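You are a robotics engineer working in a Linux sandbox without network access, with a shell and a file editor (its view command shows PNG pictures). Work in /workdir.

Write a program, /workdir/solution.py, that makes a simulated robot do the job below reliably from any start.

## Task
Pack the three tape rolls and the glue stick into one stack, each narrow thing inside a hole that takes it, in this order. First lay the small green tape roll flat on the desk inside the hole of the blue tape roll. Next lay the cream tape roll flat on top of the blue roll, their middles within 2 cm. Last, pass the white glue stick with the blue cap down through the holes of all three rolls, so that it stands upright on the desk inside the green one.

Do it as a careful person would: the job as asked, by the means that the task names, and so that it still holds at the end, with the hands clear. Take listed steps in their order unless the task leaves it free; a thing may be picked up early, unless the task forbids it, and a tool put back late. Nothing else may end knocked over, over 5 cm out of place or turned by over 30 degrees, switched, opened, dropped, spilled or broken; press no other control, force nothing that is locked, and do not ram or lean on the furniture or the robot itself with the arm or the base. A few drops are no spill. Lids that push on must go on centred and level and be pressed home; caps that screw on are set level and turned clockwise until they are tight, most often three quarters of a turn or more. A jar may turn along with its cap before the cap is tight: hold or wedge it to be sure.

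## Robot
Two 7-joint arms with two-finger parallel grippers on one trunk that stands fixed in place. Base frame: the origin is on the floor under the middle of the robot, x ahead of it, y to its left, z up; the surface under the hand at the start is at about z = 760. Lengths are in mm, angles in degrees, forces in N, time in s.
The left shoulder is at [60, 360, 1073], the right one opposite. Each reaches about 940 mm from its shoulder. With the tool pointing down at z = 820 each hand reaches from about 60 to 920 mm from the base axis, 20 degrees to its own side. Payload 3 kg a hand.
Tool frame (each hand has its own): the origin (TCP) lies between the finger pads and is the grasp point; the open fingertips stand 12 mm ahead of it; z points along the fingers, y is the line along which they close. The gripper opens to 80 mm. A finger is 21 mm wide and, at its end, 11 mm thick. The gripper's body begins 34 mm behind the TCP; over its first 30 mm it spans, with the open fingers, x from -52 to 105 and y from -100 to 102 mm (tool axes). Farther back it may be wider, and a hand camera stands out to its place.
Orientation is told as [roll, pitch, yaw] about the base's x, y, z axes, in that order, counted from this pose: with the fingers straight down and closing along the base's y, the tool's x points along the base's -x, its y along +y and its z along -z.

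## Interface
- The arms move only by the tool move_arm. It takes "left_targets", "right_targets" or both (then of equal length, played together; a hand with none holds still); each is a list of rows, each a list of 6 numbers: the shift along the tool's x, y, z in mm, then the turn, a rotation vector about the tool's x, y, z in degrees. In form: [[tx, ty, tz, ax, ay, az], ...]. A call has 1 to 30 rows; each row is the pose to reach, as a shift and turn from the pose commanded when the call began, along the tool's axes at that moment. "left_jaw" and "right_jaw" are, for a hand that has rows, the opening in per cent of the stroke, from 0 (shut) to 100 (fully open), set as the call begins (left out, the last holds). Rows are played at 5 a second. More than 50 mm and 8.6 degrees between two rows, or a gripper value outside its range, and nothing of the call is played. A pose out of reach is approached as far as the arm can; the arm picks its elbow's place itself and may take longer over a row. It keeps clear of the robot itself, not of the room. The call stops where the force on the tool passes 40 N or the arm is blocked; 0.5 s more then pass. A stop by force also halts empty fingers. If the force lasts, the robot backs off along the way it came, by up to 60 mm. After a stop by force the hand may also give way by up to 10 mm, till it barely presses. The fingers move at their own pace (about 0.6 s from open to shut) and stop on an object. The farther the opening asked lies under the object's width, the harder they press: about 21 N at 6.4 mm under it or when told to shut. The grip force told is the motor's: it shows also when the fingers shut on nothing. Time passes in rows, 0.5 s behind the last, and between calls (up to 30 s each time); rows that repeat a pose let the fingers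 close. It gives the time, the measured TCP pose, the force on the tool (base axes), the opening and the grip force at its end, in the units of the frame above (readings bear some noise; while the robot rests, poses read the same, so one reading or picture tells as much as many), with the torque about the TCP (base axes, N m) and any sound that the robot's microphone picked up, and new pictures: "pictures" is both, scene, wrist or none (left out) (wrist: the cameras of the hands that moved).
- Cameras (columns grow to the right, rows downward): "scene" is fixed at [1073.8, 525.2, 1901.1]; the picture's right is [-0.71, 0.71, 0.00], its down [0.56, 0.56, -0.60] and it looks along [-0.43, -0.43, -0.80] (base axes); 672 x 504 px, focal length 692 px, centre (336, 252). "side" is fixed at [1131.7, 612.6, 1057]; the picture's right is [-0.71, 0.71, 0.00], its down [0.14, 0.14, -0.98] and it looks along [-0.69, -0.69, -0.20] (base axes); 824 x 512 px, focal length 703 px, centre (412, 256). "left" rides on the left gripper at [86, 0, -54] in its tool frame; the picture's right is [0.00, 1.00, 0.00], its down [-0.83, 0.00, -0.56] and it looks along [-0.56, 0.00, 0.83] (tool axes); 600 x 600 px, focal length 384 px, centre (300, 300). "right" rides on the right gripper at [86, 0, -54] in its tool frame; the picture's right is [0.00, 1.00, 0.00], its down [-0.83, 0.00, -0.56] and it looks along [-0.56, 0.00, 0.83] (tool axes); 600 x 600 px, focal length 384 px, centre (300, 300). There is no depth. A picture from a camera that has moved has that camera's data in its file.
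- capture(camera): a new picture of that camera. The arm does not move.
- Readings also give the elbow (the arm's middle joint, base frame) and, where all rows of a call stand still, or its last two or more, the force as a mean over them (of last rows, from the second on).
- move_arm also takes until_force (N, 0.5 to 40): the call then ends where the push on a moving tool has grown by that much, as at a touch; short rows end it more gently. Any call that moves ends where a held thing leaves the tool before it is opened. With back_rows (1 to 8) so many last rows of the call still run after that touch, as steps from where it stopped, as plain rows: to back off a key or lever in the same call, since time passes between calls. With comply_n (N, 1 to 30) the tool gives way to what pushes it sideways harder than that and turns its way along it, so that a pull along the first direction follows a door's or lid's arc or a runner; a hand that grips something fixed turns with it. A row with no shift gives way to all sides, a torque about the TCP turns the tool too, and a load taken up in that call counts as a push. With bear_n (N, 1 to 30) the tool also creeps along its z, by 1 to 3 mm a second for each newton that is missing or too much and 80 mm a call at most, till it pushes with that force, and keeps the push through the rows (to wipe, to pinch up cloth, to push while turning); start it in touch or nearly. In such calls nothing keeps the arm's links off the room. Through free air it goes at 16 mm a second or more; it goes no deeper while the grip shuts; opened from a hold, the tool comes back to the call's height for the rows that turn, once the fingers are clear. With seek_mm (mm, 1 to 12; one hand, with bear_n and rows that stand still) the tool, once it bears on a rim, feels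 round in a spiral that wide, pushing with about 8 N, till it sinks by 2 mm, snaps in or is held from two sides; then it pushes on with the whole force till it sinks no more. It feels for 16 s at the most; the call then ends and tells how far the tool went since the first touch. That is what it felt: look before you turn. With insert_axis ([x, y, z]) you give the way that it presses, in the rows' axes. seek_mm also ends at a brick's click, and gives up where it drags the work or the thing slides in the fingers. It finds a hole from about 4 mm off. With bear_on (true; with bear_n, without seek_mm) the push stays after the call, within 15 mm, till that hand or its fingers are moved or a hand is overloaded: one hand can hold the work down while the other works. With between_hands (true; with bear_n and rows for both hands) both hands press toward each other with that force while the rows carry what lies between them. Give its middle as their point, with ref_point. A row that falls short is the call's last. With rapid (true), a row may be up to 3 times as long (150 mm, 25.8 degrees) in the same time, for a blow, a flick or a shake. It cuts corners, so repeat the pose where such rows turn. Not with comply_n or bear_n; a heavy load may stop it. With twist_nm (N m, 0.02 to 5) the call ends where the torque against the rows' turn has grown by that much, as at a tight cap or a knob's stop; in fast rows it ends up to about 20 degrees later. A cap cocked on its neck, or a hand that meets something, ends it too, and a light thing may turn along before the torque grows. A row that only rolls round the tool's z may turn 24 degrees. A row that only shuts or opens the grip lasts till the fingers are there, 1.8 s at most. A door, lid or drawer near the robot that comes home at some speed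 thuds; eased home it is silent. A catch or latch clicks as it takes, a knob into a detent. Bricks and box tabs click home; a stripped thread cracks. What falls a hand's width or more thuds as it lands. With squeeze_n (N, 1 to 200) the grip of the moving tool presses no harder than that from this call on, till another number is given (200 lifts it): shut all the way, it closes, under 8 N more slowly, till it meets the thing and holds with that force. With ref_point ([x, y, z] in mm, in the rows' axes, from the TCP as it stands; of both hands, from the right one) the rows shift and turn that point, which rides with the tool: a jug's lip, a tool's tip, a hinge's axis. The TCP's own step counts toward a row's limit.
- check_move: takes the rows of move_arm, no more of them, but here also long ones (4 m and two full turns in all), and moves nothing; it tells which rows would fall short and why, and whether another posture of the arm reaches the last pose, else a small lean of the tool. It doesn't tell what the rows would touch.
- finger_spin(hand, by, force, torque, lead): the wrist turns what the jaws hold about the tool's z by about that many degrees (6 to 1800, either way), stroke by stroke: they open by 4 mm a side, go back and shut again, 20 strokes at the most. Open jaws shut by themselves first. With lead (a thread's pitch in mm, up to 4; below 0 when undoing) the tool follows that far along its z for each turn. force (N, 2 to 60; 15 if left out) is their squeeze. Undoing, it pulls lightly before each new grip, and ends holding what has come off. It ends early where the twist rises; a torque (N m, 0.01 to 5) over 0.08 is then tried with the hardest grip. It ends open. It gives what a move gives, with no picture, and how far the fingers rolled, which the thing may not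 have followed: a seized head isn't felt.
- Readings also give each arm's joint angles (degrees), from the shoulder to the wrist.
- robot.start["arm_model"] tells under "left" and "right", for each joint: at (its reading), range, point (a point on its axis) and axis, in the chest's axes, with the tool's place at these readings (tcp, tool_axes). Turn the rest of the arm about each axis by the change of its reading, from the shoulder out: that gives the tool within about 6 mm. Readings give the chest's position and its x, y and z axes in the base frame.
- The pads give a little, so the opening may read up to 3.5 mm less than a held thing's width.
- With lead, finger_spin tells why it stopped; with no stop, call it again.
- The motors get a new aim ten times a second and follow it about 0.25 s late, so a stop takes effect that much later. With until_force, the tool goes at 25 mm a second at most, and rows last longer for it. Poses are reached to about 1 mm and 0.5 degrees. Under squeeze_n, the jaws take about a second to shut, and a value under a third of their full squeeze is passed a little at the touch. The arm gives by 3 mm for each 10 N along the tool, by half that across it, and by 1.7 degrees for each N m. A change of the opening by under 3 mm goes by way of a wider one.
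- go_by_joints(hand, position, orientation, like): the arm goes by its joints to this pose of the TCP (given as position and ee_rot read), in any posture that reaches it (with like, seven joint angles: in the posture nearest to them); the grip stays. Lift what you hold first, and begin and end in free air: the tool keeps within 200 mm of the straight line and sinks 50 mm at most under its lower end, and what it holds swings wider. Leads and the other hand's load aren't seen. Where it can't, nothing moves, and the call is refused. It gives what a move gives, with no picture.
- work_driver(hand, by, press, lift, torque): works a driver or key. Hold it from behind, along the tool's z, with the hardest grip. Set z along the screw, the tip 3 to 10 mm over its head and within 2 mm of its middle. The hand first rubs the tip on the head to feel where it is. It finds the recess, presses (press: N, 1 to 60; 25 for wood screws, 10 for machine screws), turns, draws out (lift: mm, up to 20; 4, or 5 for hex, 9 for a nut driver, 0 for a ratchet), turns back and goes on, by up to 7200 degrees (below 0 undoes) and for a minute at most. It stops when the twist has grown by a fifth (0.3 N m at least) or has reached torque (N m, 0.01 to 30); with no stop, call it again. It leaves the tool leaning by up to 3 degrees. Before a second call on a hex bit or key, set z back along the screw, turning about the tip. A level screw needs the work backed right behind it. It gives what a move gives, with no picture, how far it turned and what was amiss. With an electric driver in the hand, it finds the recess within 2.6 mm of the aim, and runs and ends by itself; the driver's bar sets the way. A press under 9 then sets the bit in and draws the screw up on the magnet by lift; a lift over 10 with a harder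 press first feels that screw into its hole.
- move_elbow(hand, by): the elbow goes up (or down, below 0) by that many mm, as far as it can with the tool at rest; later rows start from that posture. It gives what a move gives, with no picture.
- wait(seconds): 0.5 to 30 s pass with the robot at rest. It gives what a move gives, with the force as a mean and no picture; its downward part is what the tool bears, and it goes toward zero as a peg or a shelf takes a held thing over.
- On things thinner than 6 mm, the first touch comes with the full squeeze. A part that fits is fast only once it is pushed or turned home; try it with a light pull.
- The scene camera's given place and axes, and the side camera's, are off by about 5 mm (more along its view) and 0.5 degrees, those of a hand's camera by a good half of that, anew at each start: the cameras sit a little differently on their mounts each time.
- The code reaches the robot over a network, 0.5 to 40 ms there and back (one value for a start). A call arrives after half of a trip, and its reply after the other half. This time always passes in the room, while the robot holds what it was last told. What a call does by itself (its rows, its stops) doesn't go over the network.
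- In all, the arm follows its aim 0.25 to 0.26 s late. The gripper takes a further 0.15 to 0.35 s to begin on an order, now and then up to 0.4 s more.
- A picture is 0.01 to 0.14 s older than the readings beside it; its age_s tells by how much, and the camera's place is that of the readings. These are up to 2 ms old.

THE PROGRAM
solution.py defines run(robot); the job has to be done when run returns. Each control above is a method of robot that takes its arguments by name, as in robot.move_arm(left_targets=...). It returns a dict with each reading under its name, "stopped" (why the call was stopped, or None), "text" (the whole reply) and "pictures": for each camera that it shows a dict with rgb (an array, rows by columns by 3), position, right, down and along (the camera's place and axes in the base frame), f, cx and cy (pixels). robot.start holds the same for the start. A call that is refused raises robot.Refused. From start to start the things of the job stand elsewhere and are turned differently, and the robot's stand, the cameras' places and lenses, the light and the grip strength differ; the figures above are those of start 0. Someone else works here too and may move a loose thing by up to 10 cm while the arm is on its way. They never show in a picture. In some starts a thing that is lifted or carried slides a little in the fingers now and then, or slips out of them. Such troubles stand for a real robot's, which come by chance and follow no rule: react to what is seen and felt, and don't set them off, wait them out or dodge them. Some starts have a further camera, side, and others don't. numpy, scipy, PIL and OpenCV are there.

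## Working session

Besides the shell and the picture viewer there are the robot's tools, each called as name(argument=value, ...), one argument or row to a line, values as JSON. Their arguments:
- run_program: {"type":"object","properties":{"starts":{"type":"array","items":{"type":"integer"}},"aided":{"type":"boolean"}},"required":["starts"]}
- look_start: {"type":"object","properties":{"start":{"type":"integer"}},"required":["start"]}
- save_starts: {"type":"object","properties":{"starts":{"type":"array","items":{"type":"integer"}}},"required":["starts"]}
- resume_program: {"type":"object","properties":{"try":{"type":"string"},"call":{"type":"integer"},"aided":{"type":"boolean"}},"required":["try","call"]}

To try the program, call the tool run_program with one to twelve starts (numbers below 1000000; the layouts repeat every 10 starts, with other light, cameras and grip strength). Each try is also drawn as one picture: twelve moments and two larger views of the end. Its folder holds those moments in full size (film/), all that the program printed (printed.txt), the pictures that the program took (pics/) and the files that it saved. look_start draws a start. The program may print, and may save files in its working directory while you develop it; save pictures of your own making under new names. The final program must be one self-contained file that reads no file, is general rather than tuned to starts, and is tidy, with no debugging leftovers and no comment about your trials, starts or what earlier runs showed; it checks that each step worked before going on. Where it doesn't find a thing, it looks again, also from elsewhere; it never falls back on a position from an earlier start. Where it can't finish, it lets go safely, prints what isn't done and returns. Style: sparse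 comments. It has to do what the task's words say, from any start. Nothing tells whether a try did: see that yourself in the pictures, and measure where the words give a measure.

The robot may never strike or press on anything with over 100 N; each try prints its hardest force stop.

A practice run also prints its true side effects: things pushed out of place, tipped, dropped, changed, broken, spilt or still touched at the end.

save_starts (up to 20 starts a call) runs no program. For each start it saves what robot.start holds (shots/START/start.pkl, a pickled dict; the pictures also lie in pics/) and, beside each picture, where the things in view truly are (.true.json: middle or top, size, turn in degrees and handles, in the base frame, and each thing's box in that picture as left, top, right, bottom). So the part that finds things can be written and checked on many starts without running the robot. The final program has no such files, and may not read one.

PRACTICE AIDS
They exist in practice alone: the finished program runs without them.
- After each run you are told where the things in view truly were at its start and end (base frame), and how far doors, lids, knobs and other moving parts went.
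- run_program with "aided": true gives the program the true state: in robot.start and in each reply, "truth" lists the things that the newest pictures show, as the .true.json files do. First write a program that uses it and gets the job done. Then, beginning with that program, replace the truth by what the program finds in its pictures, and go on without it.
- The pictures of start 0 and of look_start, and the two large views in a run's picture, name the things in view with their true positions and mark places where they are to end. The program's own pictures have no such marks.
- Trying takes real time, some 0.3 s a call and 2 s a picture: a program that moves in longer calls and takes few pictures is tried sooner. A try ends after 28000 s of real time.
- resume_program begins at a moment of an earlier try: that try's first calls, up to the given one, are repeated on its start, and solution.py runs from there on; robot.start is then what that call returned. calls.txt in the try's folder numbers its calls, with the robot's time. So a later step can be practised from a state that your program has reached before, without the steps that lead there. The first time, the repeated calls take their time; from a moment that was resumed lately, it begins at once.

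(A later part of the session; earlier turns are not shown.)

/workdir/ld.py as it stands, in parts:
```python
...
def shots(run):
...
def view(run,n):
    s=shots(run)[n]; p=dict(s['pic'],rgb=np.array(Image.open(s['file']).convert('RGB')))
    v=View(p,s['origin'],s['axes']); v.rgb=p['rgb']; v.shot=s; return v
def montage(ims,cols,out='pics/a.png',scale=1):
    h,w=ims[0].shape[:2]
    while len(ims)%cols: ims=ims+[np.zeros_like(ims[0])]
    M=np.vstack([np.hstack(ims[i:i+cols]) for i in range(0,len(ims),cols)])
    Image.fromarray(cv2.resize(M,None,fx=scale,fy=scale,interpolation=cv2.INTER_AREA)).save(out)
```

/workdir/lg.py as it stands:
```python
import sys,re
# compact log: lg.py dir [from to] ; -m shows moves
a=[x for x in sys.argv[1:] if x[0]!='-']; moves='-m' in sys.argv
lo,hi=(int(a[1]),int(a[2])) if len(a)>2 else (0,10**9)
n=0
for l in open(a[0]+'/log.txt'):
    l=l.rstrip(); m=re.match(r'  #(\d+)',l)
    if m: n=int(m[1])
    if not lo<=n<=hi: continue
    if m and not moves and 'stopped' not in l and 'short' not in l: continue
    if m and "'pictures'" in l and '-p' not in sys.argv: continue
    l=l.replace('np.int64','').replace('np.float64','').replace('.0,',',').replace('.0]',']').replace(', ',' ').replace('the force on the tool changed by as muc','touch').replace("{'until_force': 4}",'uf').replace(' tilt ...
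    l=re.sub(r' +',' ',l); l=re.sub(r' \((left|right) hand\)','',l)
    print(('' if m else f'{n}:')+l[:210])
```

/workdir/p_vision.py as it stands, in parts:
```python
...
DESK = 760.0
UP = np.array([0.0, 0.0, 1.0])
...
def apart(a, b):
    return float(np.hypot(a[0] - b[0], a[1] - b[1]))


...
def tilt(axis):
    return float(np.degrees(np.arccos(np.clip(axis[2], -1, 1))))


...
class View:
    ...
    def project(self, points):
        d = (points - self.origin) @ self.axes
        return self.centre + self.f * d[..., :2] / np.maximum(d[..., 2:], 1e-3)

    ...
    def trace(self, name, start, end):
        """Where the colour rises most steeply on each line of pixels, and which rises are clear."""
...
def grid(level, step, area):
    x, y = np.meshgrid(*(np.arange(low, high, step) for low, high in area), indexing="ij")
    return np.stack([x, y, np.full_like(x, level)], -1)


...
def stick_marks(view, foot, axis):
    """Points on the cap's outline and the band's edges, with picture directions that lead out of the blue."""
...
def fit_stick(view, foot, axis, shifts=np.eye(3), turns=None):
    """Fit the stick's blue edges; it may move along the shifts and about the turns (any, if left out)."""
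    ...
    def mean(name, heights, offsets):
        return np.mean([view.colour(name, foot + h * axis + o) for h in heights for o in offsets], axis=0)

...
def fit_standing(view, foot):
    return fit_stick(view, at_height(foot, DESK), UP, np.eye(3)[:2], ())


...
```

View /workdir/pics/a.png

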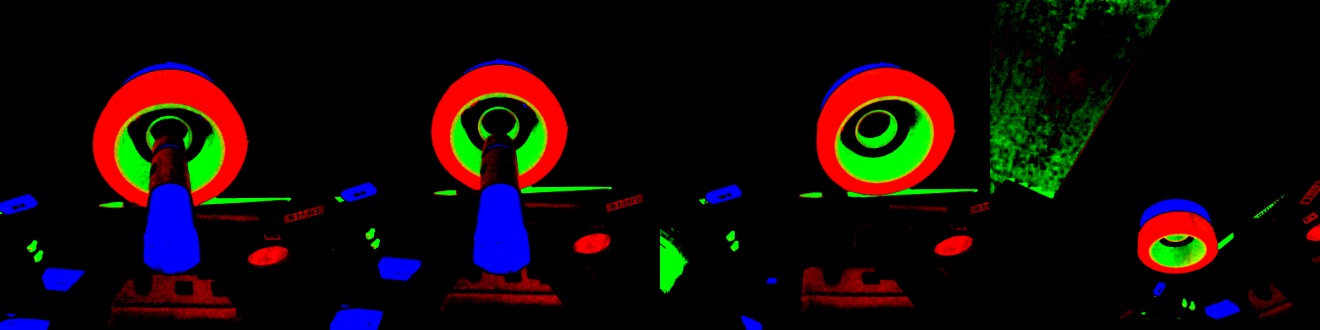

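```bash
cd /workdir && python3 lg.py runs/008_start4 215 219 -m; python3 lg.py runs/008_start4 500 617 | grep -v "hold stick\|sight green" | head -24; grep -n "isn't in the fingers" -B8 runs/008_start4/log.txt | cut -c1-200 | head -12; echo; python3 lg.py runs/008_start1 45 100
```

```text
 #215 t 299.3 right rows 2 [608.5 -17.3 959.2] [0.7 -0.7 31] gap 0.0
216: found stick [616.6 24.9 772.4] tilt 90.0 brg 40 q 0.66 TRUE [654 57 773] tilt 90 z [759 786]
216:BRING stick
216:FREE_SPOT left stick
 #217 t 305.3 right rows 12 [449.3 -474.2 983.7] [1 -0.4 1.2] gap 0.0
217:!! free_spot the right arm: fell short
217:!! bring the right arm: fell short
217:BRING stick
217:FREE_SPOT left stick
 #218 t 308.3 left rows 12 [621.9 8.4 1021.5] [0.1 0.1 -30.1] gap 51.9
504: lower -> False
509: lower -> False
514: lower -> False
519: lower -> False
524: lower -> False
524:!! place the place for the glue stick kept changing
524:!! bring the place for the glue stick kept changing
525:PUT_DOWN right
527:FREE_SPOT right stick
529:PLACE right [624. 104. 760.]
531:!! place the glue stick isn't in the fingers
531:!! put_down the glue stick isn't in the fingers
532:SEARCH stick right
534: found stick [655.1 -48.5 772.4] tilt 90.0 brg 73 q 0.88 TRUE [669 -1 773] tilt 90 z [756 790]
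534:BRING stick
534:FREE_SPOT right stick
536:!! bring no clear grip on the glue stick was found
536:SEARCH stick right
538: found stick [653 -47.8 772.4] tilt 90.0 brg 71 q 0.74 TRUE [669 -1 773] tilt 90 z [756 790]
538:BRING stick
538:FREE_SPOT right stick
540:!! bring no clear grip on the glue stick was found
540:SEARCH stick right
542: found stick [652.9 -48 772.4] tilt 90.0 brg 71 q 0.76 TRUE [669 -1 773] tilt 90 z [756 790]
910-  #527 t 741.8 right rows 1 [734.7, -300.8, 930.2] [0.0, -0.9, 0.1] gap 23.5 {'pictures': 'wrist'} 
911-    hold stick [ 0.9  0.  97.5] [-0.023  0.001 -1.   ] [735.3, -300.8, 832.7] tilt 0.4 brg 6 q 0.93  TRUE [735.0, -301.0, 883.0] tilt 0 z [834.0, 931.0]
912-FREE_SPOT right stick
913-  #528 t 745.5 right rows 15 [623.2, -8.8, 1018.5] [-0.3, 0.3, 29.9] gap 0.0  
914-  #529 t 746.1 right rows 1 [623.2, -8.7, 1018.4] [-0.2, 0.3, 29.9] gap 0.0 {'pictures': 'wrist'} stopped in row 1 (right hand): the held thing left the tool; the comma
915-PLACE right [624. 104. 760.]
916-  #530 t 748.5 right rows 8 [622.1, 104.7, 915.2] [-0.4, -1.0, 29.8] gap 0.0  
917-  #531 t 749.2 right rows 1 [622.1, 104.6, 915.2] [-0.3, -1.1, 29.9] gap 0.0 {'pictures': 'wrist'} 
918:!! place the glue stick isn't in the fingers
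919:!! put_down the glue stick isn't in the fingers

45: sight blue [599.9 -144.2 785] q 1.00 TRUE [627 -390 772] z [760 785] ; [600 -144 772] z [760 785]
45: sight green [598.7 -144 779] q 1.00 TRUE [598 -144 769] z [760 779]
45: place -> True
45:BRING cream
47:CALIBRATE right
55: mount True [ 82.46 -0.59 -49.29] [[594.9 -145.4 790] [597.8 -148.8 789.8] [596.2 -141.2 789.6] [594.9 -145.4 789.5]]
55:BRING cream
56:PICK right cream Grip(yaw=(0) pitch=0 side=1)
58: sight cream [626.7 -389.9 785] q 1.00 TRUE [627 -390 772] z [760 785] ; [600 -144 772] z [760 785]
60: sight cream [626.5 -389.8 785] q 0.69 TRUE [627 -390 772] z [760 785] ; [600 -144 772] z [760 785]
64: hold cream [ -0.7 -45.8 -7.3] [ 0.001 0.002 -1. ] [627.2 -388 784.3] tilt 0.1 brg 163 q 0.52 TRUE [627 -388 773] z [760 785] ; [600 -144 772] z [760 785]
65:PLACE right None
67: hold cream [ -1.7 -45.8 -6.3] [ 0.002 -0.012 -1. ] [596.5 -144.1 898.9] tilt 0.9 brg -90 q 0.50 TRUE [595 -144 888] z [875 901] ; [600 -144 772] z [760 785]
67: sight blue [599.4 -144.2 785] q 0.49 TRUE [595 -144 888] z [875 901] ; [600 -144 772] z [760 785]
70: hold cream [ -0.9 -45.8 -7.2] [ 0.002 0.003 -1. ] [596.7 -144.7 824.6] tilt 0.8 brg 96 q 0.52 TRUE [596 -145 813] tilt 1 z [799 826] ; [600 -144 772] z [760 785]
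70: lower -> True
 #72 t 102.1 right rows 9 [599.4 -97.6 802.1] [0 0.1 -0.3] gap 15.6 uf stopped in row 7: touch
72:LET_GO right
76: sight blue None TRUE [598 -144 797] z [785 810] ; [600 -144 772] z [760 785]
76: sight cream [597.9 -143.8 810] q 1.00 TRUE [598 -144 797] z [785 810] ; [600 -144 772] z [760 785]
76: place -> True
76:BRING stick
77:PICK right stick Grip(yaw=(0) pitch=0 side=0)
79: sight stick [583 178 760] q 0.73 TRUE [583 178 808] z [760 857]
81: sight stick [582.9 177.7 760] q 0.89 TRUE [583 178 808] z [760 857]
86: hold stick [-0.6 0.5 75.6] [ 0.003 -0.004 -1. ] [583.4 178 759.5] tilt 0.4 brg -114 q 0.82 TRUE [583 177 809] z [760 857]
87:PLACE right None
 #88 t 121.6 right rows 17 [587.5 43 881.6] [0.2 0 -0.3] gap 0.1 stopped in row 9: the held thing left the tool; the comma
88:!! place the right arm: stopped in row 9: the held thing left the tool; the commanded pose is now the measured one
88:!! bring the right arm: stopped in row 9: the held thing left the tool; the commanded pose is now the measured one
90:SEARCH stick right
92: found stick [597.4 146.3 753] tilt 3.4 brg 55 q 0.96 TRUE [596 144 808] z [760 857]
92:BRING stick
93:PICK right stick Grip(yaw=(0) pitch=0 side=0)
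95: sight stick [595.9 144.6 760] q 0.73 TRUE [596 144 808] z [760 857]
97: sight stick [595.8 144.7 760] q 0.89 TRUE [596 144 808] z [760 857]
```

```bash
cd /workdir && python3 - <<'E'
import pickle,glob,re
seen=set()
for f in sorted(glob.glob('runs/00*/log.pkl')):
    for e in pickle.load(open(f,'rb')):
        t=e[3].get('text','') if isinstance(e[3],dict) else ''
        for l in t.split('\n'):
            k=re.sub(r'[-\d.]+','',l)[:60]
            if k not in seen and not re.match(r'(left|right)_|t:|chest',l):
                seen.add(k); print(f[5:15],l[:330])
E
sed -n 215,220p runs/008_start4/calls.txt | cut -c1-200; python3 - <<'E'
import pickle,numpy as np
d=pickle.load(open('/workdir/shots/0/start.pkl','rb'))
print(d['arm_model']['left'])
E
```

```text
003_start0 left joints allow a turn about the tool's z of: [220.0, -120.0]
006_start0 right joints allow a turn about the tool's z of: [130.0, -240.0]
006_start4 stopped in row 9 (left hand): the held thing left the tool; the commanded pose is now the measured one
006_start4 right hand out of reach, approached as far as the arm can: row 20 (row 20: the arm is stretched; short by 21.0 mm and 0.0 degrees)
215 299.3 s move_arm
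216 300.1 s move_arm
217 305.3 s move_arm
218 308.3 s move_arm
219 309.0 s move_arm
220 309.4 s check_move
{'at': [20.39, -1.03, 4.47, 122.24, 0.09, 58.79, 24.79], 'range': [[-164.0, 164.0], [-99.0, 99.0], [-164.0, 164.0], [6.0, 174.0], [-164.0, 164.0], [-33.0, 179.0], [-209.0, 119.0]], 'point': [[60.0, 360.0, 0.0], [60.0, 360.0, 0.0], [54.7, 362.0, 315.9], [129.5, 327.3, 317.4], [466.4, 171.4, 189.0], [466.4, 171.4, 189.0], [546.3, 134.5, 82.0]], 'axis': [[0.0, 0.0, -1.0], [0.3484, 0.9373, 0.0], [0.0168, -0.0062, -0.9998], [0.4204, 0.9073, 0.0014], [-0.7763, 0.3589, 0.5182], [0.4197, 0.9077, 0.0], [0.0, 0.0, 1.0]], 'slides': [False, False, False, False, False, False, False], 'tcp': [546.3, 134.5, -18.0], 'tool_axes': [[-1.0, 0.0003, 0.0], [0.0003, 1.0, 0.0], [0.0, 0.0, -1.0]]}
```

```bash
cd /workdir && cat > t5.py <<'E'
from ld import *
import p_vision as V, sys
if len(sys.argv)>1: exec(sys.argv[1],V.__dict__)
runs=['007_start0']+[f'008_start{k}' for k in (1,2,3,4,5)]
R={}; Q=[]; ims=[]
for r in runs:
    cnt=0
    for n,s in shots(r).items():
        t=[x for x in s['truth'] or [] if x['name']=='glue stick']
        if not t or not s['cal'] or t[0]['tilt']>1 or n>260: continue
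        c=np.array(t[0]['centre'],float); 
        if apart(c,s['now'][0])>30: continue
        v=view(r,n); held=s['load']=='stick'
        p=fit_stick(v,c-UP*48.5,UP) if held else fit_standing(v,c)
        if not p: print('none',r,n); continue
        Q.append((held,p.quality))
        pts,nr=stick_marks(v,p.point,p.axis); grain=np.linalg.norm(p.point+75*p.axis-v.origin)/v.f
        rim=v.project(pts); pix,clear=v.trace('blue',rim+nr*6,rim-nr*6)
        res=np.sum((pix-rim)*nr,1)*grain; h=(pts-p.point)@p.axis
        for k,m in dict(bandlo=np.arange(90)//9==8,bandhi=np.arange(90)//9==9,capbot=(np.arange(90)<72)&(h<60.5),side=(h>61)&(h<94),top=h>94).items():
            if (m&clear).any(): R.setdefault((held,k),[]).append((np.median(res[m&clear]),clear[m].mean(),np.std(res[m&clear])))
        R.setdefault((held,'z'),[]).append((p.point[2]+48.5-c[2],apart(p.point+48.5*p.axis,c),tilt(p.axis)))
        if not held and cnt<1:
            cnt+=1; im=cv2.resize(v.rgb,None,fx=3,fy=3,interpolation=cv2.INTER_CUBIC)
            for a,b,cl in zip(rim,pix,clear):
                cv2.circle(im,tuple((a*3).astype(int)),1,(255,255,0),-1)
                if cl: cv2.circle(im,tuple((b*3).astype(int)),1,(255,0,0),-1)
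            m=(rim.mean(0)*3).astype(int); ims.append(im[m[1]-300:m[1]+200,m[0]-110:m[0]+110])
for k in sorted(R): print(k,len(R[k]),np.round(np.median(R[k],0),2))
Q=np.array(Q); print([np.round(np.percentile(Q[Q[:,0]==h,1],[0,10,50]),2) for h in (0,1)])
montage(ims,6)
E
python3 t5.py
```

```text
(False, 'bandhi') 22 [0.1  0.67 0.09]
(False, 'bandlo') 25 [0.13 0.67 0.06]
(False, 'capbot') 29 [-0.13  1.    0.13]
(False, 'side') 29 [-0.09  1.    0.14]
(False, 'top') 29 [-0.44  1.    0.13]
(False, 'z') 29 [0.5  0.42 0.  ]
(True, 'bandhi') 38 [-0.17  0.89  0.16]
(True, 'bandlo') 38 [-0.1   1.    0.06]
(True, 'capbot') 38 [0.07 1.   0.16]
(True, 'side') 38 [-0.04  1.    0.18]
(True, 'top') 38 [0.03 0.98 0.2 ]
(True, 'z') 38 [-0.97  0.58  0.35]
[array([0.69, 0.72, 0.82]), array([0.67, 0.77, 0.93])]
```

View /workdir/pics/a.png

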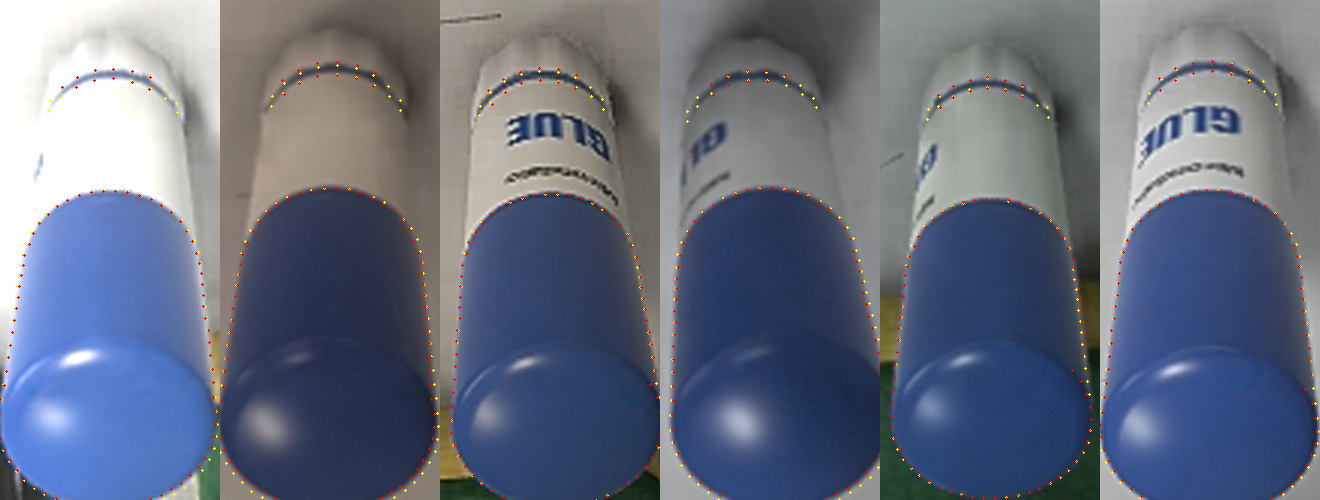

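```bash
cd /workdir && python3 - <<'E'
from ld import *
ims=[]
for r,n in (('008_start4',4),('008_start4',46),('008_start3',4)):
    v=view(r,n); pts=grid(DESK,1.0,((450,1050),(-900,-300))); px=v.project(pts).astype(np.float32)
    im=cv2.remap(v.rgb,px[...,0],px[...,1],cv2.INTER_LINEAR)[::-1,::-1].copy()
    for x in range(500,1050,100): cv2.line(im,(0,1050-x),(600,1050-x),(255,255,0),1); cv2.putText(im,str(x),(2,1048-x),0,0.45,(0,255,255))
    for y in range(-900,-300,100): cv2.line(im,(-300-y,0),(-300-y,600),(255,255,0),1); cv2.putText(im,str(y),(-298-y,595),0,0.45,(0,255,255))
    ims.append(im)
ims.append(cv2.resize(np.array(Image.open('shots/3/pics/000_scene.png').convert('RGB'))[0:300,50:350],(600,600),interpolation=cv2.INTER_CUBIC))
montage(ims,2)
E
python3 - <<'E'
import json,glob
seen={}
for s in (3,13,23,33):
  for f in glob.glob(f'/workdir/shots/{s}/pics/*.true.json'):
    for t in json.load(open(f))['things']:
        c=t.get('centre') or t.get('top')
        if c and c[0]<1000: seen[t['name']+str(c)]=(t['name'],c,t.get('size'),t.get('foot_top_z'))
for v in sorted(seen.values(),key=lambda v:v[1][1]): print(v)
E
```

```text
('masking tape', [578.0, -547.0, 772.0], [112.0, 112.0, 25.0], [760.0, 785.0])
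('usb stick', [785.0, -485.0, 764.0], [58.0, 18.0, 9.0], [760.0, 769.0])
('brass nozzle', [857.0, -485.0, 769.0], [8.0, 7.0, 11.0], [764.0, 775.0])
('printed enclosure', [865.0, -380.0, 771.0], [100.0, 70.0, 22.0], [760.0, 782.0])
('art brush', [778.0, -270.0, 765.0], [225.0, 9.0, 10.0], [760.0, 770.0])
('marker pen', [805.0, -250.0, 769.0], [135.0, 20.0, 18.0], [760.0, 778.0])
('desk top', [900.0, -200.0, 760.0], [1200.0, 760.0], None)
('filler tin', [865.0, -165.0, 771.0], [60.0, 60.0, 22.0], [760.0, 782.0])
('masking tape', [615.0, -159.0, 772.0], [112.0, 112.0, 25.0], [760.0, 785.0])
('filler tin lid', [798.0, -135.0, 762.0], [63.0, 61.0, 5.0], [760.0, 765.0])
('bench scale tare button', [799.0, -55.0, 779.0], None, None)
('glue stick', [644.0, -53.0, 808.0], [25.0, 24.0, 97.0], [760.0, 857.0])
('bench scale', [885.0, 0.0, 769.0], [170.0, 220.0, 18.0], [760.0, 778.0])
('insulating tape', [694.0, 62.0, 769.0], [62.0, 62.0, 19.0], [760.0, 779.0])
('sponge', [805.0, 170.0, 776.0], None, None)
('sanding block', [915.0, 170.0, 776.0], [110.0, 62.0, 30.0], [760.0, 791.0])
('folded cleaning cloth', [870.0, 340.0, 770.0], [161.0, 168.0, 20.0], [759.0, 781.0])
```

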